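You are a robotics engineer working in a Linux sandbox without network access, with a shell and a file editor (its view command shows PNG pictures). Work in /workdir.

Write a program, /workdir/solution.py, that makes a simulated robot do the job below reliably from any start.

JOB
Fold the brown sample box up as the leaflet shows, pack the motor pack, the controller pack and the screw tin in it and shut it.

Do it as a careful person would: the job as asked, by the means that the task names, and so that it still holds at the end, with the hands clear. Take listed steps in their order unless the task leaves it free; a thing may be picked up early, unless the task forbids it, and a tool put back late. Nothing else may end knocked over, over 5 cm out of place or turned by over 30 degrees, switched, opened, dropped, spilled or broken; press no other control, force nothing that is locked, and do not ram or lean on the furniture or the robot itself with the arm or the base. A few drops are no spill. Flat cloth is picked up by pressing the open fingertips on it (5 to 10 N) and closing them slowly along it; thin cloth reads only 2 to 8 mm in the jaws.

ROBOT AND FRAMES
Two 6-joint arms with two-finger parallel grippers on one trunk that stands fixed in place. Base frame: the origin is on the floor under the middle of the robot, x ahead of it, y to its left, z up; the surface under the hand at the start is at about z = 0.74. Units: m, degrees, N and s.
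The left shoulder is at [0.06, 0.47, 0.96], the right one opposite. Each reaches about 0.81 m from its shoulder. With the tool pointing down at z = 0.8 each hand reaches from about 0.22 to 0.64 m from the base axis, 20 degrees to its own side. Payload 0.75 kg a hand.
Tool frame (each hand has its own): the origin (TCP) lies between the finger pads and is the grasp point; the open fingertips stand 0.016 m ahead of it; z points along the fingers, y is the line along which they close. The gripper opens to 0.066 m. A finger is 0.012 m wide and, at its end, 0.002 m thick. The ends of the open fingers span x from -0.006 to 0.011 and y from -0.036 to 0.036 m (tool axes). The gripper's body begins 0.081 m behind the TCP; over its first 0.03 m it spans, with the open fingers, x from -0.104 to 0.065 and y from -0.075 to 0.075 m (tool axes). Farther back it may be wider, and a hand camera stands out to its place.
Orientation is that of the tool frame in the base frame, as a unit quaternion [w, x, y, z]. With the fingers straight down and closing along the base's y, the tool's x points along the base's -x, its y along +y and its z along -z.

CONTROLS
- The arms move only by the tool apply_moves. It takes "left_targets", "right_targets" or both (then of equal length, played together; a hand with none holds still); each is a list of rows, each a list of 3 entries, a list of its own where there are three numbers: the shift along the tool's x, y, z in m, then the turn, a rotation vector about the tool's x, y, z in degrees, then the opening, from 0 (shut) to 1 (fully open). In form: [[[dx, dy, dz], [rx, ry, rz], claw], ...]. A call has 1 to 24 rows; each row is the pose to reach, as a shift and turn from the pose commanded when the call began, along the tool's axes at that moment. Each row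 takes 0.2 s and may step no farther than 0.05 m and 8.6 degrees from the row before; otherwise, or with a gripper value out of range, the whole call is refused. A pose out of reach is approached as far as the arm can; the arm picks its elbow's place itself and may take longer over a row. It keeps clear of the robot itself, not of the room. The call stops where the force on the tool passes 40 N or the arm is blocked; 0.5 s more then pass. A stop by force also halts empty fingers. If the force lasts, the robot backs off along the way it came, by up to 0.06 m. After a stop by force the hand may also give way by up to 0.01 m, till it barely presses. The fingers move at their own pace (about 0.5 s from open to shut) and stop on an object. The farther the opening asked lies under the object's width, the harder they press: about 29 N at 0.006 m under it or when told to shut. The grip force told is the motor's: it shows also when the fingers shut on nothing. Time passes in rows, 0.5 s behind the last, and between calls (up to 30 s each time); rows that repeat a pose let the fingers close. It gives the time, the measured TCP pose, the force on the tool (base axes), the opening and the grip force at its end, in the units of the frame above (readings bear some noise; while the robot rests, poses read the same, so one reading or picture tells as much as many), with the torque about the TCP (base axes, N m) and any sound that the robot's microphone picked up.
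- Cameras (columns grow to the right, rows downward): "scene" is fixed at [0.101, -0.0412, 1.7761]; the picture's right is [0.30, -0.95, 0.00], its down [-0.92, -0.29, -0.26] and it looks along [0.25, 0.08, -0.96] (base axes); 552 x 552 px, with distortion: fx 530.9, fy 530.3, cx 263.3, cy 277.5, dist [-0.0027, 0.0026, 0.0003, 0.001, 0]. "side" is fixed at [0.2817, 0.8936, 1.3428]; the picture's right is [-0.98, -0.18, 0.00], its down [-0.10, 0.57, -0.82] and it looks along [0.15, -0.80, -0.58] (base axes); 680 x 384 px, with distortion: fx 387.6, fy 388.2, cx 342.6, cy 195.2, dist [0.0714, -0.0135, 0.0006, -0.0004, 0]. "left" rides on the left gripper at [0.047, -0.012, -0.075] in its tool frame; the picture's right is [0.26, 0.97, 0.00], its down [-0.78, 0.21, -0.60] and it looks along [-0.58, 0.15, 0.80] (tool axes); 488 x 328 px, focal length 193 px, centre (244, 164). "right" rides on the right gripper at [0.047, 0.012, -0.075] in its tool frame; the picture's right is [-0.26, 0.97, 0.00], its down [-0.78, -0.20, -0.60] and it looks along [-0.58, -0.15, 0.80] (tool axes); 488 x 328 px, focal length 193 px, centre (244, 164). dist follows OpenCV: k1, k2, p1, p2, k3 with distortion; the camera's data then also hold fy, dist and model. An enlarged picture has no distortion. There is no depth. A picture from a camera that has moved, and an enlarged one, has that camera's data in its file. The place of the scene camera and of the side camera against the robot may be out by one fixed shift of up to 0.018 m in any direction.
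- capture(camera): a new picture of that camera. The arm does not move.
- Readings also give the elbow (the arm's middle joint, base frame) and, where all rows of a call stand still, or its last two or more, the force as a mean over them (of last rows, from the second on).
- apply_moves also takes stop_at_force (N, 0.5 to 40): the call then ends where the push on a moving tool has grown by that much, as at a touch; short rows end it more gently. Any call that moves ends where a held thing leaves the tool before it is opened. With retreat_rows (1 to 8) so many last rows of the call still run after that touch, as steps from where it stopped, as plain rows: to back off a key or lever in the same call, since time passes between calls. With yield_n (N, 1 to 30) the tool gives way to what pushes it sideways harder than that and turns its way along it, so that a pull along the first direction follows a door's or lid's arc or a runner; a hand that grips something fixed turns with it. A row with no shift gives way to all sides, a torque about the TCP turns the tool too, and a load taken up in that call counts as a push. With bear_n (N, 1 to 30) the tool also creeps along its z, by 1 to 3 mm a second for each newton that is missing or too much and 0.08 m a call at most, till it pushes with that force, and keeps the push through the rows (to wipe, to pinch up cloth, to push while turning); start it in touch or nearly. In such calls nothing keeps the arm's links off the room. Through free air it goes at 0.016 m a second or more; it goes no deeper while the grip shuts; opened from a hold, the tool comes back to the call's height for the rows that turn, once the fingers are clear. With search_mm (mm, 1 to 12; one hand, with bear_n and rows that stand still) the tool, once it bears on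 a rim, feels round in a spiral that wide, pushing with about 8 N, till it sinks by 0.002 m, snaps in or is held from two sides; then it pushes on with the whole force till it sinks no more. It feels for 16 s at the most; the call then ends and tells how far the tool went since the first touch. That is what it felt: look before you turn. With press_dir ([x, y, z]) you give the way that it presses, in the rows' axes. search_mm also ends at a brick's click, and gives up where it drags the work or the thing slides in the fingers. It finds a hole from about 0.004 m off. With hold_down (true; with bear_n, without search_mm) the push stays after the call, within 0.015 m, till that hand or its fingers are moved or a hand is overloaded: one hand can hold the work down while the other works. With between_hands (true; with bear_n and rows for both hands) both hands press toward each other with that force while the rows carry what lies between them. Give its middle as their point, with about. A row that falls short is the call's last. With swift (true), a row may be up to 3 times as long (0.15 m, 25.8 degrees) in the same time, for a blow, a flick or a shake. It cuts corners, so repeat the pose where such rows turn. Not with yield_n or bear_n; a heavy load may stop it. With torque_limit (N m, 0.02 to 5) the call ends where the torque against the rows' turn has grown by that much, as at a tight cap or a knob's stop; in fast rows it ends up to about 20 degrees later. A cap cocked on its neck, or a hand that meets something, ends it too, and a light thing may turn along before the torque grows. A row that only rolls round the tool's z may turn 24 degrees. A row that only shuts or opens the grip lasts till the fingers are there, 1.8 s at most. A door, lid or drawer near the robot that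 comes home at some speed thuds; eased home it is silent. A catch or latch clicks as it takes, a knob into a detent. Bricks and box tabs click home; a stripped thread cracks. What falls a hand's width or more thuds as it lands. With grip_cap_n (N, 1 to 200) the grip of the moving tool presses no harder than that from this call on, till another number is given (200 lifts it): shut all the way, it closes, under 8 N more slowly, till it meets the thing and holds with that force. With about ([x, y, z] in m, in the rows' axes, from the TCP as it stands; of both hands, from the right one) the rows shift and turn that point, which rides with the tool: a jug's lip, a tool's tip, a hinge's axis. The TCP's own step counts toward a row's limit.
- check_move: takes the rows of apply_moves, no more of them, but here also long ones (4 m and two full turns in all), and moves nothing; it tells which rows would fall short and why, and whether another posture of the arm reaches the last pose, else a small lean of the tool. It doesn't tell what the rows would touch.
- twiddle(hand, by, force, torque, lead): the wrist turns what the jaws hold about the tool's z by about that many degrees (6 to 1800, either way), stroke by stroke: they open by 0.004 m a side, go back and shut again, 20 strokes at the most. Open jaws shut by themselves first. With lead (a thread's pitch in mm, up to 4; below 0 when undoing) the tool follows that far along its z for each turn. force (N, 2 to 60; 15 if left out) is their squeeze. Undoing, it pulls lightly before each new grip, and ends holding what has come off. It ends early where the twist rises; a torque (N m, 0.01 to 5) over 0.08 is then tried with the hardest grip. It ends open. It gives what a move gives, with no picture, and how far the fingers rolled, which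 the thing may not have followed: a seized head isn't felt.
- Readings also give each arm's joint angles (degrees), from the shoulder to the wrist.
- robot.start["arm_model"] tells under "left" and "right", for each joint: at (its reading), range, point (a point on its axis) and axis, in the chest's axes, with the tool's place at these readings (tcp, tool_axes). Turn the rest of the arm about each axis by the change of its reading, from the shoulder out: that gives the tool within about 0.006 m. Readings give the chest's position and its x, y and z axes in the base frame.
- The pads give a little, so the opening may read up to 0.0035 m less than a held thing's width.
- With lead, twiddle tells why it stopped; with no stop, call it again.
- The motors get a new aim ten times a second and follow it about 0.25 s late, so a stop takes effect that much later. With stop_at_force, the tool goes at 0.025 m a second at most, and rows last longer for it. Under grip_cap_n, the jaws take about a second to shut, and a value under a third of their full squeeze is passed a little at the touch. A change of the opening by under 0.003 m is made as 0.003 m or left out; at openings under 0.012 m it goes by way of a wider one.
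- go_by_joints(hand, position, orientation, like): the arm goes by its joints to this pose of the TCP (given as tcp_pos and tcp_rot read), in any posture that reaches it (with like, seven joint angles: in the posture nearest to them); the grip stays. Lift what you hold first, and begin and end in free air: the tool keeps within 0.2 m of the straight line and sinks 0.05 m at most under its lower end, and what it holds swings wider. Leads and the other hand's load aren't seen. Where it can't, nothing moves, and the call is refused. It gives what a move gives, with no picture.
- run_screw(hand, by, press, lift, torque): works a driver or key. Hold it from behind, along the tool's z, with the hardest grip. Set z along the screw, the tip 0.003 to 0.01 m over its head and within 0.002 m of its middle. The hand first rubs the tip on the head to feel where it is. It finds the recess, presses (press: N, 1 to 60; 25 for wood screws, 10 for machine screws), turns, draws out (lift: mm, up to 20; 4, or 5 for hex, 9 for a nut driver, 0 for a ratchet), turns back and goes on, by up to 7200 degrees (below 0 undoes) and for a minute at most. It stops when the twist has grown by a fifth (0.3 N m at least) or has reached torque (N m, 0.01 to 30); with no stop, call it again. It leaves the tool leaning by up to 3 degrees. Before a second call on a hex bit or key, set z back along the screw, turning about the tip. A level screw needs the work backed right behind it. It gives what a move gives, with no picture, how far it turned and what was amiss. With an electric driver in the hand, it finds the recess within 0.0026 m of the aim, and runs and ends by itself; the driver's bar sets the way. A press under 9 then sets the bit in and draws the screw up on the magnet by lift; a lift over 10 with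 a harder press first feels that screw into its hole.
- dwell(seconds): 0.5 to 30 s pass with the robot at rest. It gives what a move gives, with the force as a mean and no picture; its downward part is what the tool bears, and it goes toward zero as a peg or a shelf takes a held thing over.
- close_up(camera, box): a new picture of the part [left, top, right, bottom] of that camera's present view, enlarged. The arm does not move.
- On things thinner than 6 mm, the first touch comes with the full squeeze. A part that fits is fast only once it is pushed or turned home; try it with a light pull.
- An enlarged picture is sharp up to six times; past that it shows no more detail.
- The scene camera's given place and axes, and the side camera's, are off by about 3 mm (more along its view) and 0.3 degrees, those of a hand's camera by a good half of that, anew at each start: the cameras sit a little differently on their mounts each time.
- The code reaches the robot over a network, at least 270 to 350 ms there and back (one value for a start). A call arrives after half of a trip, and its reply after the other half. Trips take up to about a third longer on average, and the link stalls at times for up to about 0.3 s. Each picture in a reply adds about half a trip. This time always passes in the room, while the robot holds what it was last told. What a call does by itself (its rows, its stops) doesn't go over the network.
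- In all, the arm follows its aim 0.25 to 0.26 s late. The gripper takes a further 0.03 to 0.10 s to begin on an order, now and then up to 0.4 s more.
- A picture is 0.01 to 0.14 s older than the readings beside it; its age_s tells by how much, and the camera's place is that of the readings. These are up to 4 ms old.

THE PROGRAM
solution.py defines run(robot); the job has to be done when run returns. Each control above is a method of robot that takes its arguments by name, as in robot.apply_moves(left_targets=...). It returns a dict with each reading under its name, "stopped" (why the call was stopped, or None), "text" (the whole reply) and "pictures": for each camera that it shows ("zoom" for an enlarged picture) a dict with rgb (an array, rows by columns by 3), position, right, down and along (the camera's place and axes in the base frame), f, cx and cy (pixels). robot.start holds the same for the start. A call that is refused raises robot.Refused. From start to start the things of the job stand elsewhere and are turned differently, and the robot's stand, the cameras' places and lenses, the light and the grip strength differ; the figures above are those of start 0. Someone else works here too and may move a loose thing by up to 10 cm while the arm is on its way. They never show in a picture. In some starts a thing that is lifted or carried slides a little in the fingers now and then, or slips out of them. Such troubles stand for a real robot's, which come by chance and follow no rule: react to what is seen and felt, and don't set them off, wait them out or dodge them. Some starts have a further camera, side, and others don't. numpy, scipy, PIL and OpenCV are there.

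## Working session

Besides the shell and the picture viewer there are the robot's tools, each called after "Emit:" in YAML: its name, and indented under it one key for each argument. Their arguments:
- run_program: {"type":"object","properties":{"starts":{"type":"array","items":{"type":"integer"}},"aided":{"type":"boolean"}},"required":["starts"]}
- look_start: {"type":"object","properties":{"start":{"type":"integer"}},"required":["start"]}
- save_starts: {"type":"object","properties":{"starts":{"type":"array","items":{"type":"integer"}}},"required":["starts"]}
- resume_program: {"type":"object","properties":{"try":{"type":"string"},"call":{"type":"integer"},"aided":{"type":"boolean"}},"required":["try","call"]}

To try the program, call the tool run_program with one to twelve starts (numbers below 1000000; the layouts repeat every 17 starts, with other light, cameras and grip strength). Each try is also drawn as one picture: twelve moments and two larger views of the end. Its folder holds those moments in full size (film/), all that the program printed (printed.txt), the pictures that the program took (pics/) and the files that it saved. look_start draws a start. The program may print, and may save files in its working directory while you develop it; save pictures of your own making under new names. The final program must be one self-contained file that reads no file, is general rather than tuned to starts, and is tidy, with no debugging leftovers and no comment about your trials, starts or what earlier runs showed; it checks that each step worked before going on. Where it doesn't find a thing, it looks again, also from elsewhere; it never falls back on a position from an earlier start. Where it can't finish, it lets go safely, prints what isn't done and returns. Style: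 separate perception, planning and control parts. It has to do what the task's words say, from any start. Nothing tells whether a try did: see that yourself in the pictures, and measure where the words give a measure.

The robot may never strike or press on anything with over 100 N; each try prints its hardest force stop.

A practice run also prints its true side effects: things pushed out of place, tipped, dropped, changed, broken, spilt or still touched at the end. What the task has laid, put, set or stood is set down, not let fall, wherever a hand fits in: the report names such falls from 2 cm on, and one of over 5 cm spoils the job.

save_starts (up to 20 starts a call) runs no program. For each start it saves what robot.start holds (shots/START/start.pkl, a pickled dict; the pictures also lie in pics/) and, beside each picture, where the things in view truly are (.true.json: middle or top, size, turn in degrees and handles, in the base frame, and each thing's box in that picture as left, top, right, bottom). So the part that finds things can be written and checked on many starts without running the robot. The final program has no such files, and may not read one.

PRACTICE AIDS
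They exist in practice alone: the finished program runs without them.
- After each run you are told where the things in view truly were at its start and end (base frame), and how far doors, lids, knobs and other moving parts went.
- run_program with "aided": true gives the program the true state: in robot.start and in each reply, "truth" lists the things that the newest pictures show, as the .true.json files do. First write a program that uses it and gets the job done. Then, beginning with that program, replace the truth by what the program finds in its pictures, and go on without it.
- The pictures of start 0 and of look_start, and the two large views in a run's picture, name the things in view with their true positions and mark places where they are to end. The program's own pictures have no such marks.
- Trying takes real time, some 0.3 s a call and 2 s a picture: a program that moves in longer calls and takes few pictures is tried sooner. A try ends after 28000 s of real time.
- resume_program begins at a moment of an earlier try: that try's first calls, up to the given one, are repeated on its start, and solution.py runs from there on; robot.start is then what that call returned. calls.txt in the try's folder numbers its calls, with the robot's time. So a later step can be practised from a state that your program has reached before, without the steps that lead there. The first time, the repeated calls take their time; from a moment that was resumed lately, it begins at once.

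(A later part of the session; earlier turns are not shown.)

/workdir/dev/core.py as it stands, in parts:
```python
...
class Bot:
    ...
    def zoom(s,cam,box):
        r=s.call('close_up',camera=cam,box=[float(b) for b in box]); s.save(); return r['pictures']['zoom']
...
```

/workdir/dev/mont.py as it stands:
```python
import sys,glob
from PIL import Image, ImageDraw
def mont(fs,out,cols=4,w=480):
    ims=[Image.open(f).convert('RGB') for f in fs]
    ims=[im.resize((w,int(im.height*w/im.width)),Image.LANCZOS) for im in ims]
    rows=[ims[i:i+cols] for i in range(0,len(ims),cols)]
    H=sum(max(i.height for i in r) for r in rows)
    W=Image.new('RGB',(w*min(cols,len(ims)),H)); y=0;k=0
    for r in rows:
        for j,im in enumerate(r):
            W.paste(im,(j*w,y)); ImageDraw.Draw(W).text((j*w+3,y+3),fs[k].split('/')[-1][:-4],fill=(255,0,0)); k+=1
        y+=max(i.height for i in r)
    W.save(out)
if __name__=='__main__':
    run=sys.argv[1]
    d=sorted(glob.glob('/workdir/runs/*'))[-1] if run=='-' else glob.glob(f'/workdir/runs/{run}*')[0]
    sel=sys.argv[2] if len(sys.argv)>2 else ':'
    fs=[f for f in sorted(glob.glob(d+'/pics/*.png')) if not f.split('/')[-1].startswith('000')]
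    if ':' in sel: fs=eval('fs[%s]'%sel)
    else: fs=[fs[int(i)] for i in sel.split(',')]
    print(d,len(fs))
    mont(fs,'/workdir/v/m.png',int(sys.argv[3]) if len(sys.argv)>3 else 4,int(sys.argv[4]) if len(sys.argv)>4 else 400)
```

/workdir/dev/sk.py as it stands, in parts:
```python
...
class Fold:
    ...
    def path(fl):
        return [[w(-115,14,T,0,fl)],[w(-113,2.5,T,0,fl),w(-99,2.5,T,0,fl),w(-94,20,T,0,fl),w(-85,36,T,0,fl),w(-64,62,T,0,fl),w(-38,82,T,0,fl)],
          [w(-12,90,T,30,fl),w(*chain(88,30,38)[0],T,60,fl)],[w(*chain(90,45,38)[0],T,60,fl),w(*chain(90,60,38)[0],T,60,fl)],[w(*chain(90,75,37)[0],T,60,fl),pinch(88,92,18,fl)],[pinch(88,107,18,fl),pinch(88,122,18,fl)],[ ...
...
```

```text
truly, at the start (base frame, m): brown sample box middle [0.49, 0.165, 0.741], turned 12.0 degrees; motor pack middle [0.483, -0.186, 0.751], turned 162.0 degrees; brown sample box inside top [0.49, 0.167, 0.743], turned 12.0 degrees; controller pack middle [0.409, -0.09, 0.75], turned -135.0 degrees; screw tin middle [0.613, -0.121, 0.75], turned 119.0 degrees; brown sample box left front ear middle [0.398, 0.041, 0.741], turned to -0.0 degrees (shut 90.0, open 0.0); brown sample box left side middle [0.376, 0.141, 0.741], turned to 0.0 degrees (shut 90.0, open 0.0); brown sample box left back ear middle [0.355, 0.239, 0.741], turned to 0.0 degrees (shut 90.0, open 0.0); brown sample box inner wall middle [0.523, 0.012, 0.741], turned to -0.0 degrees (shut 90.0, open 0.0); brown sample box wall top middle [0.518, 0.039, 0.741], turned to -0.0 degrees (shut 90.0, open 0.0); brown sample box front wall middle [0.512, 0.066, 0.741], turned to -0.0 degrees (shut 90.0, open 0.0); brown sample box back wall middle [0.468, 0.264, 0.741], turned to -0.0 degrees (shut 90.0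, open 0.0); brown sample box left lid wing middle [0.344, 0.339, 0.741], turned to 0.0 degrees (shut 90.0, open 0.0); brown sample box lid middle [0.448, 0.358, 0.741], turned to 0.0 degrees (shut 90.0, open 0.0); brown sample box right side middle [0.603, 0.19, 0.741], turned to 0.0 degrees (shut 90.0, open 0.0); brown sample box right back ear middle [0.582, 0.289, 0.741], turned to 0.0 degrees (shut 90.0, open 0.0)
truly, at the end (base frame, m): brown sample box middle [0.49, 0.165, 0.741], turned 12.0 degrees; motor pack middle [0.483, -0.186, 0.751], turned 162.0 degrees; brown sample box inside top [0.49, 0.167, 0.743], turned 12.0 degrees; controller pack middle [0.409, -0.09, 0.75], turned -135.0 degrees; screw tin middle [0.613, -0.121, 0.75], turned 119.0 degrees; brown sample box lid flap middle [0.428, 0.448, 0.741], turned to 0.0 degrees (shut 90.0, open 0.0); brown sample box left lid wing middle [0.344, 0.339, 0.741], turned to 0.0 degrees (shut 90.0, open 0.0); brown sample box lid middle [0.448, 0.358, 0.741], turned to 0.0 degrees (shut 90.0, open 0.0)
truly, parts that move: brown sample box left front ear turns from 90 (shut) to 0 (open) degrees: -0 at the start, -0 to -0 on the way, -0 at the end; brown sample box left side turns from 90 (shut) to 0 (open) degrees: 0 at the start, 0 to 0 on the way, 0 at the end; brown sample box left back ear turns from 90 (shut) to 0 (open) degrees: 0 at the start, 0 to 0 on the way, 0 at the end; brown sample box inner wall turns from 90 (shut) to 0 (open) degrees: -0 at the start, -0 to -0 on the way, -0 at the end; brown sample box wall top turns from 90 (shut) to 0 (open) degrees: -0 at the start, -0 to -0 on the way, -0 at the end; brown sample box front wall turns from 90 (shut) to 0 (open) degrees: -0 at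 the start, -0 to -0 on the way, -0 at the end; brown sample box back wall turns from 90 (shut) to 0 (open) degrees: -0 at the start, -0 to -0 on the way, -0 at the end; brown sample box left lid wing turns from 90 (shut) to 0 (open) degrees: 0 at the start, 0 to 0 on the way, 0 at the end
start 00:58:40
left [-1.   0.1  0.6]
left [0.3 0.3 0.7]
left [-1.   0.1  0.3]
left [1.4 1.2 1.5]
left [ 0.5  0.5 -0.7]
left [-0. -0.  1.]
right [-1.6 -0.2  0.6]
right [ 0.5 -1.8 -0.7]
right [0.4 0.2 0.7]
right [-1.2 -2.1 -0.8]
right [ 0.6 -1.  -0.5]
right [-0.2 -0.7 -0. ]
end 00:59:46 59.3

start 11: the program ran to its end; ended at 58 s after 31 calls; force stops 0; side effects: none; picture: runs/055_start11/film.png
truly, at the start (base frame, m): brown sample box middle [0.338, 0.142, 0.741], turned -15.0 degrees; motor pack middle [0.405, -0.126, 0.751], turned 13.0 degrees; brown sample box inside top [0.338, 0.143, 0.743], turned -15.0 degrees; controller pack middle [0.542, 0.067, 0.75], turned -169.0 degrees; screw tin middle [0.23, -0.119, 0.75], turned -78.0 degrees; brown sample box inner wall middle [0.297, -0.01, 0.741], turned to -0.0 degrees (shut 90.0, open 0.0); brown sample box wall top middle [0.304, 0.017, 0.741], turned to -0.0 degrees (shut 90.0, open 0.0); brown sample box left side middle [0.226, 0.172, 0.741], turned to 0.0 degrees (shut 90.0, open 0.0); brown sample box right front ear middle [0.423, 0.012, 0.741], turned to -0.0 degrees (shut 90.0, open 0.0); brown sample box left front ear middle [0.199, 0.073, 0.741], turned to -0.0 degrees (shut 90.0, open 0.0); brown sample box front wall middle [0.311, 0.044, 0.741], turned to -0.0 degrees (shut 90.0, open 0.0); brown sample box left back ear middle [0.253, 0.269, 0.741], turned to 0.0 degrees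 (shut 90.0, open 0.0); brown sample box back wall middle [0.365, 0.239, 0.741], turned to -0.0 degrees (shut 90.0, open 0.0); brown sample box right side middle [0.45, 0.111, 0.741], turned to 0.0 degrees (shut 90.0, open 0.0); brown sample box right back ear middle [0.476, 0.208, 0.741], turned to 0.0 degrees (shut 90.0, open 0.0); brown sample box left lid wing middle [0.289, 0.363, 0.741], turned to 0.0 degrees (shut 90.0, open 0.0)
truly, at the end (base frame, m): brown sample box middle [0.338, 0.142, 0.741], turned -15.0 degrees; motor pack middle [0.405, -0.126, 0.751], turned 13.0 degrees; brown sample box inside top [0.338, 0.143, 0.743], turned -15.0 degrees; controller pack middle [0.542, 0.067, 0.75], turned -169.0 degrees; screw tin middle [0.23, -0.119, 0.75], turned -78.0 degrees; brown sample box lid flap middle [0.414, 0.42, 0.741], turned to 0.0 degrees (shut 90.0, open 0.0); brown sample box left lid wing middle [0.289, 0.363, 0.741], turned to 0.0 degrees (shut 90.0, open 0.0); brown sample box lid middle [0.39, 0.332, 0.741], turned to 0.0 degrees (shut 90.0, open 0.0); brown sample box left back ear middle [0.253, 0.269, 0.741], turned to 0.0 degrees (shut 90.0, open 0.0)
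truly, parts that move: brown sample box inner wall turns from 90 (shut) to 0 (open) degrees: -0 at the start, -0 to -0 on the way, -0 at the end; brown sample box wall top turns from 90 (shut) to 0 (open) degrees: -0 at the start, -0 to -0 on the way, -0 at the end; brown sample box left side turns from 90 (shut) to 0 (open) degrees: 0 at the start, 0 to 0 on the way, 0 at the end; brown sample box right front ear turns from 90 (shut) to 0 (open) degrees: -0 at the start, -0 to -0 on the way, -0 at the end; brown sample box left front ear turns from 90 (shut) to 0 (open) degrees: -0 at the start, -0 to -0 on the way, -0 at the end; brown sample box front wall turns from 90 (shut) to 0 (open) degrees: -0 at the start, -0 to -0 on the way, -0 at the end; brown sample box left back ear turns from 90 (shut) to 0 (open) degrees: 0 at the start, 0 to 0 on the way, 0 at the end; brown sample box back wall turns from 90 (shut) to 0 (open) degrees: -0 at the start, -0 to -0 on the way, -0 at the end
start 00:58:41
left [-1.3  0.1  0.8]
left [ 1.3  0.8 -0.2]
left [0.6 1.  0.6]
left [0.5 2.  0.8]
left [-0.3 -0.  -0.6]
left [ 0.2  1.  -0.2]
right [-1.3  0.8  0.1]
right [-0.2 -1.2  0.2]
right [ 0.4 -1.   0.2]
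right [-0.6 -1.7 -0.5]
right [ 0.6 -1.7  0.2]
right [-0.  -1.1  0.4]
end 00:59:47 57.8

start 12: the program ran to its end; ended at 60 s after 31 calls; force stops 0; side effects: none; picture: runs/055_start12/film.png
truly, at the start (base frame, m): brown sample box middle [0.333, 0.198, 0.741], turned -20.0 degrees; motor pack middle [0.552, 0.064, 0.751], turned -83.0 degrees; brown sample box inside top [0.333, 0.199, 0.743], turned -20.0 degrees; controller pack middle [0.503, -0.061, 0.75], turned 15.0 degrees; screw tin middle [0.42, -0.074, 0.75], turned -99.0 degrees; brown sample box inner wall middle [0.28, 0.05, 0.741], turned to -0.0 degrees (shut 90.0, open 0.0); brown sample box right front ear middle [0.408, 0.062, 0.741], turned to -0.0 degrees (shut 90.0, open 0.0); brown sample box wall top middle [0.289, 0.076, 0.741], turned to -0.0 degrees (shut 90.0, open 0.0); brown sample box front wall middle [0.299, 0.102, 0.741], turned to -0.0 degrees (shut 90.0, open 0.0); brown sample box back wall middle [0.367, 0.293, 0.741], turned to -0.0 degrees (shut 90.0, open 0.0); brown sample box right side middle [0.442, 0.159, 0.741], turned to 0.0 degrees (shut 90.0, open 0.0); brown sample box left side middle [0.223, 0.236, 0.741], turned to 0.0 degrees (shut 90.0, open 0.0); brown sample box right back ear middle [0.476, 0.254, 0.741], turned to 0.0 degrees (shut 90.0, open 0.0); brown sample box left back ear middle [0.257, 0.331, 0.741], turned to 0.0 degrees (shut 90.0, open 0.0); brown sample box lid middle [0.399, 0.383, 0.741], turned to 0.0 degrees (shut 90.0, open 0.0); brown sample box left front ear middle [0.189, 0.14, 0.741], turned to -0.0 degrees (shut 90.0, open 0.0)
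truly, at the end (base frame, m): brown sample box middle [0.333, 0.198, 0.741], turned -20.0 degrees; motor pack middle [0.552, 0.064, 0.751], turned -83.0 degrees; brown sample box inside top [0.333, 0.199, 0.743], turned -20.0 degrees; controller pack middle [0.503, -0.061, 0.75], turned 15.0 degrees; screw tin middle [0.42, -0.074, 0.75], turned -99.0 degrees; brown sample box left lid wing middle [0.3, 0.422, 0.741], turned to 0.0 degrees (shut 90.0, open 0.0); brown sample box lid flap middle [0.429, 0.47, 0.741], turned to 0.0 degrees (shut 90.0, open 0.0); brown sample box lid middle [0.399, 0.383, 0.741], turned to 0.0 degrees (shut 90.0, open 0.0); brown sample box left back ear middle [0.257, 0.331, 0.741], turned to 0.0 degrees (shut 90.0, open 0.0); brown sample box back wall middle [0.367, 0.293, 0.741], turned to -0.0 degrees (shut 90.0, open 0.0)
truly, parts that move: brown sample box inner wall turns from 90 (shut) to 0 (open) degrees: -0 at the start, -0 to -0 on the way, -0 at the end; brown sample box right front ear turns from 90 (shut) to 0 (open) degrees: -0 at the start, -0 to -0 on the way, -0 at the end; brown sample box wall top turns from 90 (shut) to 0 (open) degrees: -0 at the start, -0 to -0 on the way, -0 at the end; brown sample box front wall turns from 90 (shut) to 0 (open) degrees: -0 at the start, -0 to -0 on the way, -0 at the end; brown sample box back wall turns from 90 (shut) to 0 (open) degrees: -0 at the start, -0 to -0 on the way, -0 at the end; brown sample box right side turns from 90 (shut) to 0 (open) degrees: 0 at the start, 0 to 0 on the way, 0 at the end; brown sample box left side turns from 90 (shut) to 0 (open) degrees: 0 at the start, 0 to 0 on the way, 0 at the end; brown sample box right back ear turns from 90 (shut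) to 0 (open) degrees: 0 at the start, 0 to 0 on the way, 0 at the end
start 00:59:02
left [-0.7  2.4  1.1]
left [-0.1  1.6 -0.4]
left [0.2 0.5 1.2]
left [-1.8  0.6 -1.3]
left [ 1.9  2.1 -0.6]
left [0.8 0.2 0.5]
right [-2.1  0.5 -1.8]
right [-0.8 -1.9 -1.2]
right [-0.4 -0.3  0.6]
right [-1.5 -0.9 -0.8]
right [-0.8 -1.5 -1.8]
right [-1.4  0.2  0.8]
end 01:00:13 59.6

start 13: the program ran to its end; ended at 59 s after 31 calls; force stops 0; side effects: none; picture: runs/055_start13/film.png
truly, at the start (base frame, m): brown sample box middle [0.352, 0.188, 0.741], turned 18.0 degrees; motor pack middle [0.505, -0.209, 0.751], turned 108.0 degrees; brown sample box inside top [0.351, 0.19, 0.743], turned 18.0 degrees; controller pack middle [0.497, -0.108, 0.75], turned -16.0 degrees; screw tin middle [0.532, -0.011, 0.75], turned 3.0 degrees; brown sample box left side middle [0.241, 0.153, 0.741], turned to 0.0 degrees (shut 90.0, open 0.0); brown sample box back wall middle [0.321, 0.285, 0.741], turned to -0.0 degrees (shut 90.0, open 0.0); brown sample box front wall middle [0.383, 0.092, 0.741], turned to -0.0 degrees (shut 90.0, open 0.0); brown sample box left back ear middle [0.21, 0.249, 0.741], turned to 0.0 degrees (shut 90.0, open 0.0); brown sample box left front ear middle [0.272, 0.055, 0.741], turned to -0.0 degrees (shut 90.0, open 0.0); brown sample box wall top middle [0.391, 0.065, 0.741], turned to -0.0 degrees (shut 90.0, open 0.0); brown sample box right side middle [0.462, 0.224, 0.741], turned to 0.0 degrees (shut 90.0, open 0.0); brown sample box inner wall middle [0.399, 0.039, 0.741], turned to -0.0 degrees (shut 90.0, open 0.0); brown sample box right back ear middle [0.431, 0.32, 0.741], turned to 0.0 degrees (shut 90.0,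 open 0.0); brown sample box right front ear middle [0.493, 0.126, 0.741], turned to -0.0 degrees (shut 90.0, open 0.0); brown sample box lid middle [0.291, 0.376, 0.741], turned to 0.0 degrees (shut 90.0, open 0.0)
truly, at the end (base frame, m): brown sample box middle [0.352, 0.188, 0.741], turned 18.0 degrees; motor pack middle [0.505, -0.209, 0.751], turned 108.0 degrees; brown sample box inside top [0.351, 0.19, 0.743], turned 18.0 degrees; controller pack middle [0.497, -0.108, 0.75], turned -16.0 degrees; screw tin middle [0.532, -0.011, 0.75], turned 3.0 degrees; brown sample box lid flap middle [0.263, 0.463, 0.741], turned to 0.0 degrees (shut 90.0, open 0.0); brown sample box lid middle [0.291, 0.376, 0.741], turned to 0.0 degrees (shut 90.0, open 0.0); brown sample box right lid wing middle [0.391, 0.412, 0.741], turned to 0.0 degrees (shut 90.0, open 0.0); brown sample box left lid wing middle [0.19, 0.347, 0.741], turned to 0.0 degrees (shut 90.0, open 0.0); brown sample box back wall middle [0.321, 0.285, 0.741], turned to -0.0 degrees (shut 90.0, open 0.0); brown sample box right back ear middle [0.431, 0.32, 0.741], turned to 0.0 degrees (shut 90.0, open 0.0)
truly, parts that move: brown sample box left side turns from 90 (shut) to 0 (open) degrees: 0 at the start, 0 to 0 on the way, 0 at the end; brown sample box back wall turns from 90 (shut) to 0 (open) degrees: -0 at the start, -0 to -0 on the way, -0 at the end; brown sample box front wall turns from 90 (shut) to 0 (open) degrees: -0 at the start, -0 to -0 on the way, -0 at the end; brown sample box left back ear turns from 90 (shut) to 0 (open) degrees: 0 at the start, 0 to 0 on the way, 0 at the end; brown sample box left front ear turns from 90 (shut) to 0 (open) degrees: -0 at the start, -0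 to -0 on the way, -0 at the end; brown sample box wall top turns from 90 (shut) to 0 (open) degrees: -0 at the start, -0 to -0 on the way, -0 at the end; brown sample box right side turns from 90 (shut) to 0 (open) degrees: 0 at the start, 0 to 0 on the way, 0 at the end; brown sample box inner wall turns from 90 (shut) to 0 (open) degrees: -0 at the start, -0 to -0 on the way, -0 at the end
start 00:58:20
left [-2.8  1.   0.2]
left [ 0.2  1.2 -0.7]
left [0.6 0.5 0.6]
left [-0.5  1.4  0.6]
left [ 0.1  0.9 -0.8]
left [-0.6  0.6 -1. ]
right [-1.3  0.2  0.7]
right [ 0.5 -0.5  1.5]
right [ 0.3 -1.2 -1.4]
right [-0.8 -0.8 -1.4]
right [-0.4 -0.4  0.8]
right [-0.3  0.8  0.3]
end 00:59:28 58.7

start 14: the program ran to its end; ended at 61 s after 31 calls; force stops 0; side effects: none; picture: runs/055_start14/film.png
truly, at the start (base frame, m): brown sample box middle [0.365, 0.207, 0.741], turned -7.0 degrees; motor pack middle [0.312, -0.144, 0.751], turned -65.0 degrees; brown sample box inside top [0.365, 0.209, 0.743], turned -7.0 degrees; controller pack middle [0.229, -0.003, 0.75], turned 15.0 degrees; screw tin middle [0.4, -0.082, 0.75], turned -4.0 degrees; brown sample box inner wall middle [0.345, 0.052, 0.741], turned to -0.0 degrees (shut 90.0, open 0.0); brown sample box wall top middle [0.349, 0.079, 0.741], turned to -0.0 degrees (shut 90.0, open 0.0); brown sample box front wall middle [0.352, 0.107, 0.741], turned to -0.0 degrees (shut 90.0, open 0.0); brown sample box lid middle [0.39, 0.403, 0.741], turned to 0.0 degrees (shut 90.0, open 0.0); brown sample box back wall middle [0.378, 0.308, 0.741], turned to -0.0 degrees (shut 90.0, open 0.0); brown sample box right lid wing middle [0.495, 0.393, 0.741], turned to 0.0 degrees (shut 90.0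, open 0.0); brown sample box right back ear middle [0.493, 0.293, 0.741], turned to 0.0 degrees (shut 90.0, open 0.0); brown sample box right front ear middle [0.467, 0.091, 0.741], turned to -0.0 degrees (shut 90.0, open 0.0); leaflet middle [0.622, 0.197, 0.873], turned -102.0 degrees; brown sample box lid flap middle [0.402, 0.494, 0.741], turned to 0.0 degrees (shut 90.0, open 0.0); brown sample box left front ear middle [0.237, 0.12, 0.741], turned to -0.0 degrees (shut 90.0, open 0.0)
truly, at the end (base frame, m): brown sample box middle [0.365, 0.207, 0.741], turned -7.0 degrees; motor pack middle [0.312, -0.144, 0.751], turned -65.0 degrees; brown sample box inside top [0.365, 0.209, 0.743], turned -7.0 degrees; controller pack middle [0.229, -0.003, 0.75], turned 15.0 degrees; screw tin middle [0.4, -0.082, 0.75], turned -4.0 degrees; brown sample box lid flap middle [0.402, 0.494, 0.741], turned to 0.0 degrees (shut 90.0, open 0.0); brown sample box left lid wing middle [0.285, 0.419, 0.741], turned to 0.0 degrees (shut 90.0, open 0.0); brown sample box lid middle [0.39, 0.403, 0.741], turned to 0.0 degrees (shut 90.0, open 0.0); brown sample box left back ear middle [0.263, 0.322, 0.741], turned to 0.0 degrees (shut 90.0, open 0.0); brown sample box right lid wing middle [0.495, 0.393, 0.741], turned to 0.0 degrees (shut 90.0, open 0.0); brown sample box back wall middle [0.378, 0.308, 0.741], turned to -0.0 degrees (shut 90.0, open 0.0)
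truly, parts that move: brown sample box inner wall turns from 90 (shut) to 0 (open) degrees: -0 at the start, -0 to -0 on the way, -0 at the end; brown sample box wall top turns from 90 (shut) to 0 (open) degrees: -0 at the start, -0 to -0 on the way, -0 at the end; brown sample box front wall turns from 90 (shut) to 0 (open) degrees: -0 at the start, -0 to -0 on the way, -0 at the end; brown sample box lid turns from 90 (shut) to 0 (open) degrees: 0 at the start, 0 to 0 on the way, 0 at the end; brown sample box back wall turns from 90 (shut) to 0 (open) degrees: -0 at the start, -0 to -0 on the way, -0 at the end; brown sample box right lid wing turns from 90 (shut) to 0 (open) degrees: 0 at the start, 0 to 0 on the way, 0 at the end; brown sample box right back ear turns from 90 (shut) to 0 (open) degrees: 0 at the start, 0 to 0 on the way, 0 at the end; brown sample box right front ear turns from 90 (shut) to 0 (open) degrees: -0 at the start, -0 to -0 on the way, -0 at the end
start 00:58:20
left [-0.7  2.   0. ]
left [0.1 0.8 0.4]
left [-0.   0.1  1.3]
left [ 1.7 -1.2  2.4]
left [1.  1.1 0.1]
left [-0.4 -0.2  0.3]
right [-1.3 -0.3  1.2]
right [-1.  -0.3  0.3]
right [ 0.9 -0.8  0.4]
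right [-0.2 -3.  -0.6]
right [ 1.2 -1.2 -1.4]
right [ 0.1 -1.6  0.1]
end 00:59:28 60.3

start 16: the program ran to its end; ended at 59 s after 31 calls; force stops 0; side effects: none; picture: runs/055_start16/film.png
truly, at the start (base frame, m): brown sample box middle [0.294, 0.227, 0.741], turned 1.0 degrees; motor pack middle [0.399, -0.054, 0.751], turned -66.0 degrees; brown sample box inside top [0.294, 0.229, 0.743], turned 1.0 degrees; controller pack middle [0.314, -0.182, 0.75], turned 31.0 degrees; screw tin middle [0.489, -0.088, 0.75], turned 66.0 degrees; brown sample box right side middle [0.41, 0.229, 0.741], turned to 0.0 degrees (shut 90.0, open 0.0); brown sample box back wall middle [0.292, 0.328, 0.741], turned to -0.0 degrees (shut 90.0, open 0.0); brown sample box right back ear middle [0.408, 0.33, 0.741], turned to 0.0 degrees (shut 90.0, open 0.0); brown sample box front wall middle [0.296, 0.126, 0.741], turned to -0.0 degrees (shut 90.0, open 0.0); brown sample box inner wall middle [0.296, 0.071, 0.741], turned to -0.0 degrees (shut 90.0, open 0.0); brown sample box right front ear middle [0.412, 0.126, 0.741], turned to -0.0 degrees (shut 90.0, open 0.0); brown sample box left side middle [0.178, 0.225, 0.741], turned to 0.0 degrees (shut 90.0, open 0.0); brown sample box wall top middle [0.296, 0.098, 0.741], turned to -0.0 degrees (shut 90.0, open 0.0); brown sample box left back ear middle [0.176, 0.326, 0.741], turned to 0.0 degrees (shut 90.0, open 0.0); brown sample box lid middle [0.291, 0.424, 0.741], turned to 0.0 degrees (shut 90.0, open 0.0); brown sample box right lid wing middle [0.397, 0.429, 0.741], turned to 0.0 degrees (shut 90.0, open 0.0)
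truly, at the end (base frame, m): brown sample box middle [0.294, 0.227, 0.741], turned 1.0 degrees; motor pack middle [0.399, -0.054, 0.751], turned -66.0 degrees; brown sample box inside top [0.294, 0.229, 0.743], turned 1.0 degrees; controller pack middle [0.314, -0.182, 0.75], turned 31.0 degrees; screw tin middle [0.489, -0.088, 0.75], turned 66.0 degrees; brown sample box lid flap middle [0.289, 0.516, 0.741], turned to 0.0 degrees (shut 90.0, open 0.0); brown sample box lid middle [0.291, 0.424, 0.741], turned to 0.0 degrees (shut 90.0, open 0.0); brown sample box left lid wing middle [0.185, 0.426, 0.741], turned to 0.0 degrees (shut 90.0, open 0.0); brown sample box right lid wing middle [0.397, 0.429, 0.741], turned to 0.0 degrees (shut 90.0, open 0.0); brown sample box back wall middle [0.292, 0.328, 0.741], turned to -0.0 degrees (shut 90.0, open 0.0); brown sample box left back ear middle [0.176, 0.326, 0.741], turned to 0.0 degrees (shut 90.0, open 0.0); brown sample box right back ear middle [0.408, 0.33, 0.741], turned to 0.0 degrees (shut 90.0, open 0.0)
truly, parts that move: brown sample box right side turns from 90 (shut) to 0 (open) degrees: 0 at the start, 0 to 0 on the way, 0 at the end; brown sample box back wall turns from 90 (shut) to 0 (open) degrees: -0 at the start, -0 to -0 on the way, -0 at the end; brown sample box right back ear turns from 90 (shut) to 0 (open) degrees: 0 at the start, 0 to 0 on the way, 0 at the end; brown sample box front wall turns from 90 (shut) to 0 (open) degrees: -0 at the start, -0 to -0 on the way, -0 at the end; brown sample box inner wall turns from 90 (shut) to 0 (open) degrees: -0 at the start, -0 to -0 on the way, -0 at the end; brown sample box right front ear turns from 90 (shut) to 0 (open) degrees: -0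 at the start, -0 to -0 on the way, -0 at the end; brown sample box left side turns from 90 (shut) to 0 (open) degrees: 0 at the start, 0 to 0 on the way, 0 at the end; brown sample box wall top turns from 90 (shut) to 0 (open) degrees: -0 at the start, -0 to -0 on the way, -0 at the end
start 00:59:02
left [ 0.3 -0.6 -0.7]
left [-0.6  1.6 -1.1]
left [1.2 0.7 0.6]
left [-0.6  2.3 -1.3]
left [0.1 1.8 0. ]
left [-0.6  0.4 -0.3]
right [-1.4 -0.   1.5]
right [ 0.  -1.9  0.3]
right [ 1.2 -0.2  1.3]
right [ 0.6 -2.3 -1.1]
right [ 0.9 -1.8 -1. ]
right [ 0.5 -0.5 -0. ]
end 01:00:10 59.0
```

```bash
cd /workdir; for d in $(ls -d runs/* | tail -12); do echo $d $(grep -E '^(start|end)' $d/printed.txt); done
```

```text
runs/055_start1 start 00:58:20 end 00:59:27 58.2
runs/055_start10 start 00:58:40 end 00:59:46 59.3
runs/055_start11 start 00:58:41 end 00:59:47 57.8
runs/055_start12 start 00:59:02 end 01:00:13 59.6
runs/055_start13 start 00:58:20 end 00:59:28 58.7
runs/055_start14 start 00:58:20 end 00:59:28 60.3
runs/055_start16 start 00:59:02 end 01:00:10 59.0
runs/055_start3 start 00:59:06 end 01:00:09 59.0
runs/055_start4 start 00:58:43 end 00:59:51 60.4
runs/055_start5 start 00:59:06 end 01:00:15 59.2
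runs/055_start6 start 00:58:18 end 00:59:25 58.7
runs/055_start8 start 00:58:41 end 00:59:51 59.5
```

```bash
cd /workdir; ls runs/055_start1/pics | head -12 | tr '\n' ' '; python3 - <<'E'
import sys,glob; sys.path.insert(0,'dev')
from mont import mont
S=[1,3,4,5,6,8,10,11,12,13,14,16]
mont([sorted(glob.glob(f'runs/055_start{i}/pics/*scene.png'))[-1] for i in S],'v/m.png',4,480)
mont([sorted(glob.glob(f'runs/055_start{i}/pics/*zoom.png'))[-1] for i in S],'v/m2.png',4,480)
E
```

```text
000_left.json 000_left.png 000_right.json 000_right.png 000_scene.json 000_scene.png 000_side.json 000_side.png 003_scene.json 003_scene.png 004_zoom.json 004_zoom.png 
```

View /workdir/v/m.png

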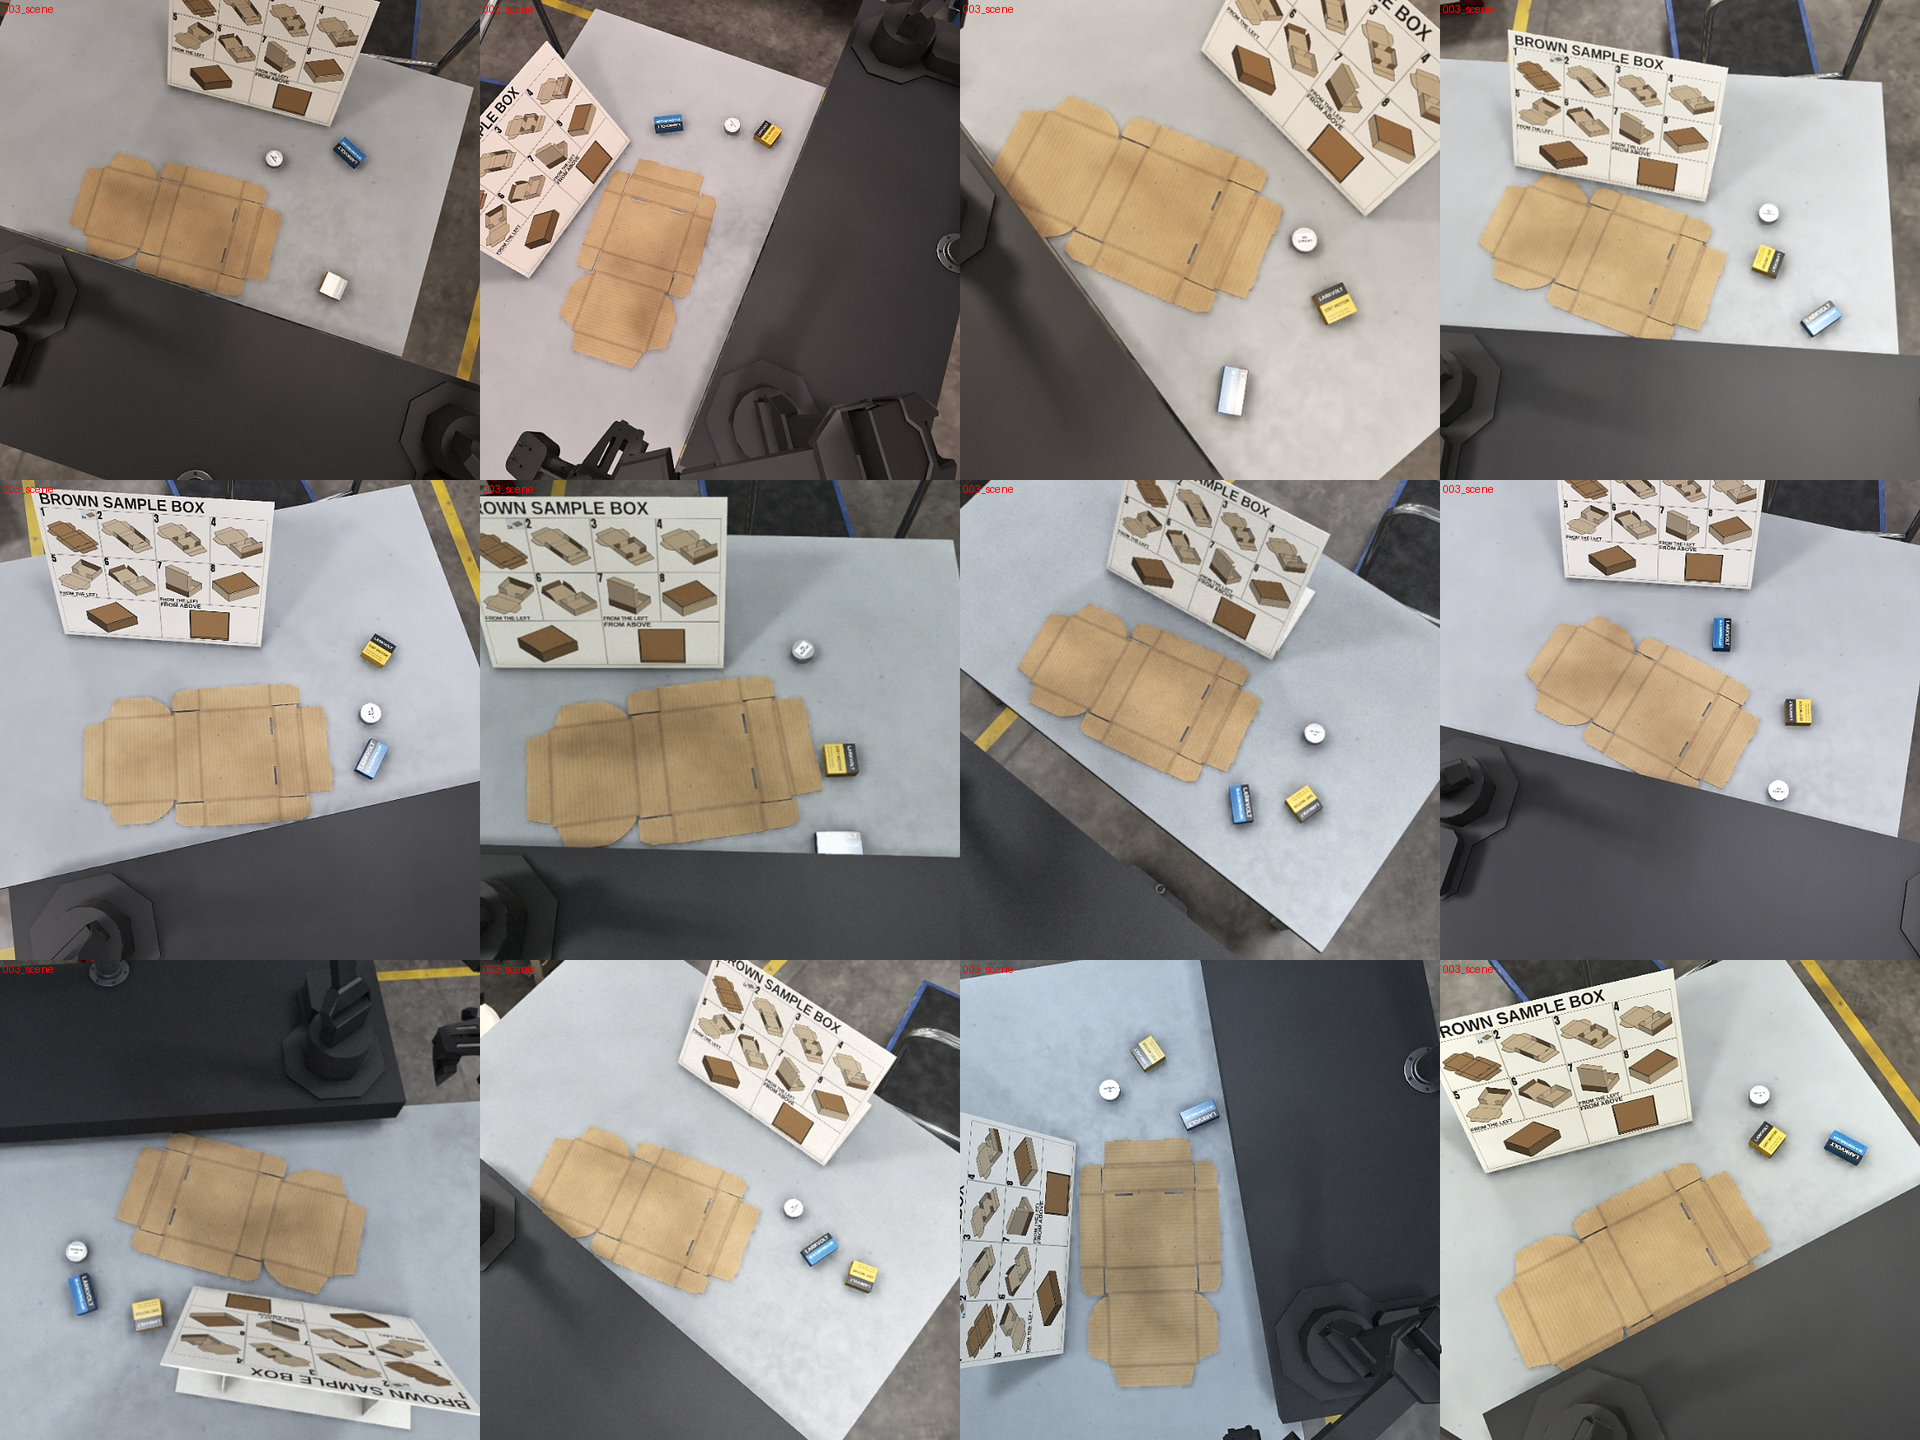

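```bash
cd /workdir; for r in 034 038 042 044 046 047 050 051; do echo "#### $r"; tail -n +3 runs/${r}_start0/solution.py | cut -c1-330; done; for r in 042 046 047; do echo "#### $r"; cut -c1-200 runs/${r}_start0/printed.txt; done
```

```text
#### 034
def run(robot):
    b=Bot(robot,('032_start0',88)); F=b.mem['F']=Fr((.3874,.1116),20.9)
    G=Fr((.39,0.),-3); carry(b,'left',F,G,-1); b.mem['F']=G; park(b,'left'); F=locate(b)
    hold(b,'right',F,(0,-.11))
    ear(b,'left',F,1,1); ear(b,'left',F,-1,1); unhold(b,'right'); park(b,'right')
    hold(b,'left',F,(0,.15)); F=locate(b)
    ear(b,'right',F,1,-1); ear(b,'right',F,-1,-1); unhold(b,'left'); park(b,'left'); F=locate(b)
    Fold(b,'right',F,(-.04,-.133),-90,.046,roll=40,name='inner wall').lift(); park(b,'right'); F=locate(b)
    b.zoom_at('side',F.P([0,0,.03]),.2)
#### 038
def run(robot):
    b=Bot(robot,('034_start0',148)); F=b.mem['F']
    grip_side(b,'left',F,-1)
    front(b,F); let_go(b,'left'); park(b,'left'); park(b,'right'); F=locate(b)
    b.zoom_at('scene',F.P([0,0,.03]),.15)
#### 042
def run(robot):
    b=Bot(robot,('038_start0',153)); F=b.mem['F']
    front(b,F); let_go(b,'left'); park(b,'left'); park(b,'right'); F=locate(b)
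    b.zoom_at('scene',F.P([0,0,.03]),.15)
#### 044
def run(robot):
    b=Bot(robot,('043_start0',176)); F=b.mem['F']; h='right'
    def w(z,f=0): return F.w([0,-.072,z],Rz(90)@DOWN,0.,F=[0,0,-f])
    b.arm[h].off=TIP; travel(b,h,w(.07)); mv(b,right=[w(.064)]); b.learn(h)
    for z,f in((.055,5),(.053,12),(.052,20),(.065,0)):
        r=b.move(right=[w(z,f)],step=.004); print(b.n,b.err(h),b.force(h).round(),sound(r),b.ang())
    park(b,h); F=locate(b)
    W=Fold(b,'left',F,(.0885,.21),0,.0395,name='right lid wing'); W.fold(90); W.flatten(84); park(b,'left'); F=locate(b)
    b.zoom_at('side',F.P([0,0.15,.03]),.2)
#### 046
def hz(b,h,p,half):
    c=b.cap(h); b.cams[h]={a:(v if a!='rgb' else v.shape) for a,v in c.items()}; b.zoom_at(h,p,half)
def run(robot):
    b=Bot(robot,('045_start0',184)); F=b.mem['F']; h='right'
    def st(t,r):
        print(b.n,t,b.err(h),b.force(h).round(),b.last[h+'_opening'],b.last[h+'_grasp_force'],sound(r),[(k,b.truth[k]['now']) for k in('front wall','wall top','inner wall')],b.truth['box']['centre'])
    b.zoom_at('side',F.P([0.05,-.07,.01]),.04)
    def w(X,z,f=0): return F.w([X,-.070,z],Rz(90)@DOWN,0.,F=[0,0,-f])
    b.arm[h].off=TIP; travel(b,h,w(.05,.07)); mv(b,right=[w(.05,.064)]); b.learn(h)
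    for z,f in((.055,3),(.053,10),(.052,20),(.065,0)):
        st(f,b.move(right=[w(.05,z,f)],step=.004))
    b.zoom_at('side',F.P([0.05,-.07,.01]),.04)
    park(b,h)
    travel(b,'left',F.w([0.0,-.01,.04],Rx(-10)@Rz(90)@DOWN,1.)); mv(b,left=[F.w([0.0,-.01,.04],Rx(-10)@Rz(90)@DOWN,1.)])
    hz(b,'left',F.P([0.05,-.07,.005]),.03)
#### 047
def run(robot):
    b=Bot(robot,('045_start0',180)); F=b.mem['F']; h='right'
    def w(X,z,claw,y=5,f=(0,0,0)): return F.w([X,y/1000-.0765,z/1000],DOWN,claw/66,F=f)
    def st(t,r):
        print(b.n,t,b.err(h),b.force(h).round(),b.last[h+'_opening'],b.last[h+'_grasp_force'],sound(r),[(k,b.truth[k]['now']) for k in('front wall','wall top','inner wall')],b.truth['box']['centre'])
    for c in(15,10,7,5,3):
        st(c,b.move(right=[w(.05,6,0,f=(0,0,-5))],hold=4,grip_cap_n=c))
    b.zoom_at('side',F.P([0.03,-.07,.02]),.04)
    st('open',b.move(right=[w(.05,6,25)],hold=2))
    mv(b,right=[w(.05,70,25)]); print(b.ang())
    b.zoom_at('side',F.P([0.05,-.07,.01]),.04)
#### 050
def run(robot):
    b=Bot(robot,('049_start0',264)); park(b,'left'); F=locate(b)
    for n in SLOT: pack(b,F,n)
    park(b,'right'); F=locate(b); b.zoom_at('scene',F.P([0,0,.02]),.13); print('PACKED',b.n)
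    pinch_front(b,F); raise_lid(b,F,46); let_go(b,'right'); park(b,'left'); park(b,'right'); F=locate(b)
    b.zoom_at('side',F.P([0,0.1,.06]),.2); print('RAISED',b.n)
    shut(b,F,*[b.truth[k]['now'] for k in('back wall','lid','lid flap')]); park(b,'left'); park(b,'right'); b.call('dwell',seconds=3); F=locate(b); b.zoom_at('side',F.P([0,0,.04]),.14)
#### 051
def run(robot):
    b=Bot(robot,('050_start0',267)); F=b.mem['F']=Fr((.38,-.0126),-2.2)
    press_roll(b,F); tuck(b,'left',F,-1); tuck(b,'left',F,1); unhold(b,'right'); park(b,'left'); park(b,'right'); F=locate(b); print('TUCKED',b.n)
    for n in SLOT: pack(b,F,n)
    park(b,'right'); F=locate(b); b.zoom_at('scene',F.P([0,0,.02]),.13); print('PACKED',b.n)
    pinch_front(b,F); raise_lid(b,F,46); let_go(b,'right'); park(b,'left'); park(b,'right'); F=locate(b)
    b.zoom_at('side',F.P([0,0.1,.06]),.2); print('RAISED',b.n)
    if b.truth['back wall']['now']>25:
        shut(b,F,*[b.truth[k]['now'] for k in('back wall','lid','lid flap')]); park(b,'left'); park(b,'right'); b.call('dwell',seconds=3); F=locate(b); b.zoom_at('side',F.P([0,0,.04]),.14)
#### 042
{0: (np.float64(13.512743877879121), np.float64(568.2897150240912)), 180: (-1, 0)}
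155 0 [ 2.  -1.8 -1.8] [-2. -1.  3.] 0.0 [] box [0.389, 0.001, 0.741] -2.0 t0 IW=12 LFE=77 LS=90 RFE=74 RS=73?
157 1 [ 4.6 -5.4 -0.9] [ 0. -3. -3.] 0.0 [] box [0.391, 0.003, 0.741] -1.0 t0 FW=41 IW=30 LFE=85 LS=89 RFE=74 RS=73 WT=12
158 2 [-0.6 -2.  -0.1] [-5. -4.  2.] 0.0596 [] box [0.391, 0.004, 0.741] -1.0 t0 FW=85 IW=24 LFE=89 LS=89 RFE=88 RS=70 WT=7
159 3 [ 1.9 -0.7  3.6] [-4. -5.  6.] 0.0633 [] box [0.391, 0.004, 0.741] -1.0 t0 FW=91 IW=36 LFE=90 LS=89 RFE=99 RS=71 WT=20
160 4 [ 7.6 -3.7  4. ] [ 7.  0. -1.] 0.047 [] box [0.391, 0.003, 0.741] -1.0 t0 FW=90 IW=34 LFE=90 LS=90 RFE=92 RS=83 WT=21
161 5 [ 9.2 -4.   6.5] [ 0. -2.  8.] 0.0451 [] box [0.391, 0.004, 0.741] -1.0 t0 FW=88 IW=49 LFE=90 LS=90 RFE=90 RS=86 WT=51
162 6 [6.1 0.8 9.1] [3. 3. 2.] 0.0366 [] box [0.39, 0.002, 0.741] -2.0 t0 FW=87 IW=50 LFE=90 LS=90 RFE=89 RS=89 WT=88
163 7 [ 3.5 -2.6  1.8] [4. 5. 0.] 0.0418 [] box [0.389, 0.0, 0.741] -3.0 t0 FW=88 IW=46 LFE=90 LS=90 RFE=90 RS=90 WT=96
164 8 [ 1.4 -2.8  1.8] [-6. -6.  6.] 0.0278 [] box [0.388, -0.002, 0.741] -4.0 t0 FW=88 IW=47 LFE=90 LS=90 RFE=90 RS=90 WT=97
165 9 [ 2.3 -1.6  2.7] [-5. -6.  4.] 0.02 [] box [0.388, -0.001, 0.741] -3.0 t0 FW=89 IW=62 LFE=90 LS=90 RFE=90 RS=90 WT=97
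166 10 [2.2 2.1 6.1] [-4. -5.  5.] 0.0196 [] box [0.388, -0.001, 0.741] -3.0 t0 FW=89 IW=63 LFE=90 LS=90 RFE=90 RS=90 WT=97
box [0.389, 0.0, 0.741] -3.0 t0 FW=50 IW=33 LBE=77 LFE=87 Lw=1 LS=89 RBE=75 RFE=76 RS=76 WT=56
172 frame [0.3892 0.0004] -2.9 box [0.389, 0.0, 0.742] -3.0 t0 FW=50 IW=33 LBE=77? LFE=77 Lw=1 LS=76 RBE=75? RFE=76 RS=76 WT=56
#### 046
189 3 [-1.  -2.6 -2.3] [-1. -1.  8.] 0.0 22.5 [] [('front wall', 89.8), ('wall top', 69.8), ('inner wall', 108.6)] [0.391, 0.002, 0.741]
190 10 [-1.  -2.5 -0.5] [-3. -4. 17.] 0.0 22.8 [] [('front wall', 89.8), ('wall top', 70.0), ('inner wall', 108.3)] [0.391, 0.002, 0.741]
191 20 [-0.8 -2.6  0.3] [ 2.  3. 31.] 0.0 22.8 [] [('front wall', 89.8), ('wall top', 70.2), ('inner wall', 108.0)] [0.391, 0.002, 0.741]
192 0 [-0.5 -1.9 -0.4] [ 1. -0. -3.] 0.0 23.0 [] [('front wall', 89.7), ('wall top', 70.0), ('inner wall', 108.1)] [0.391, 0.002, 0.741]
#### 047
181 15 [-0.8  0.9  1.2] [-1. -0. 10.] 0.0085 15.4 [] [('front wall', 89.9), ('wall top', 72.0), ('inner wall', 108.1)] [0.391, 0.001, 0.742]
182 10 [-0.8  0.7  1. ] [-1. -0.  9.] 0.0089 10.0 [] [('front wall', 89.8), ('wall top', 74.0), ('inner wall', 106.2)] [0.391, 0.001, 0.742]
183 7 [-0.9  0.6  0.5] [1. 2. 9.] 0.0089 6.8 [] [('front wall', 89.6), ('wall top', 79.1), ('inner wall', 101.3)] [0.391, 0.001, 0.742]
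184 5 [-0.9  0.5  0.3] [-0.  0.  8.] 0.0089 6.3 [] [('front wall', 89.6), ('wall top', 80.1), ('inner wall', 100.3)] [0.391, 0.001, 0.742]
185 3 [-1.9 -0.6 -2.8] [0. 0. 6.] 0.0092 4.3 ['heard: click, click'] [('front wall', 89.6), ('wall top', 80.4), ('inner wall', 100.0)] [0.391, 0.0, 0.742]
187 open [-2.5 -1.5 -4. ] [-1. -2.  1.] 0.0252 0.0 [] [('front wall', 89.5), ('wall top', 80.0), ('inner wall', 99.0)] [0.391, 0.0, 0.741]
box [0.39, 0.0, 0.742] -2.0 t0 FW=90 IW=99 LBE=76 LFE=90? Lw=1? LS=89 RBE=75 RFE=90 RS=89 WT=80
```

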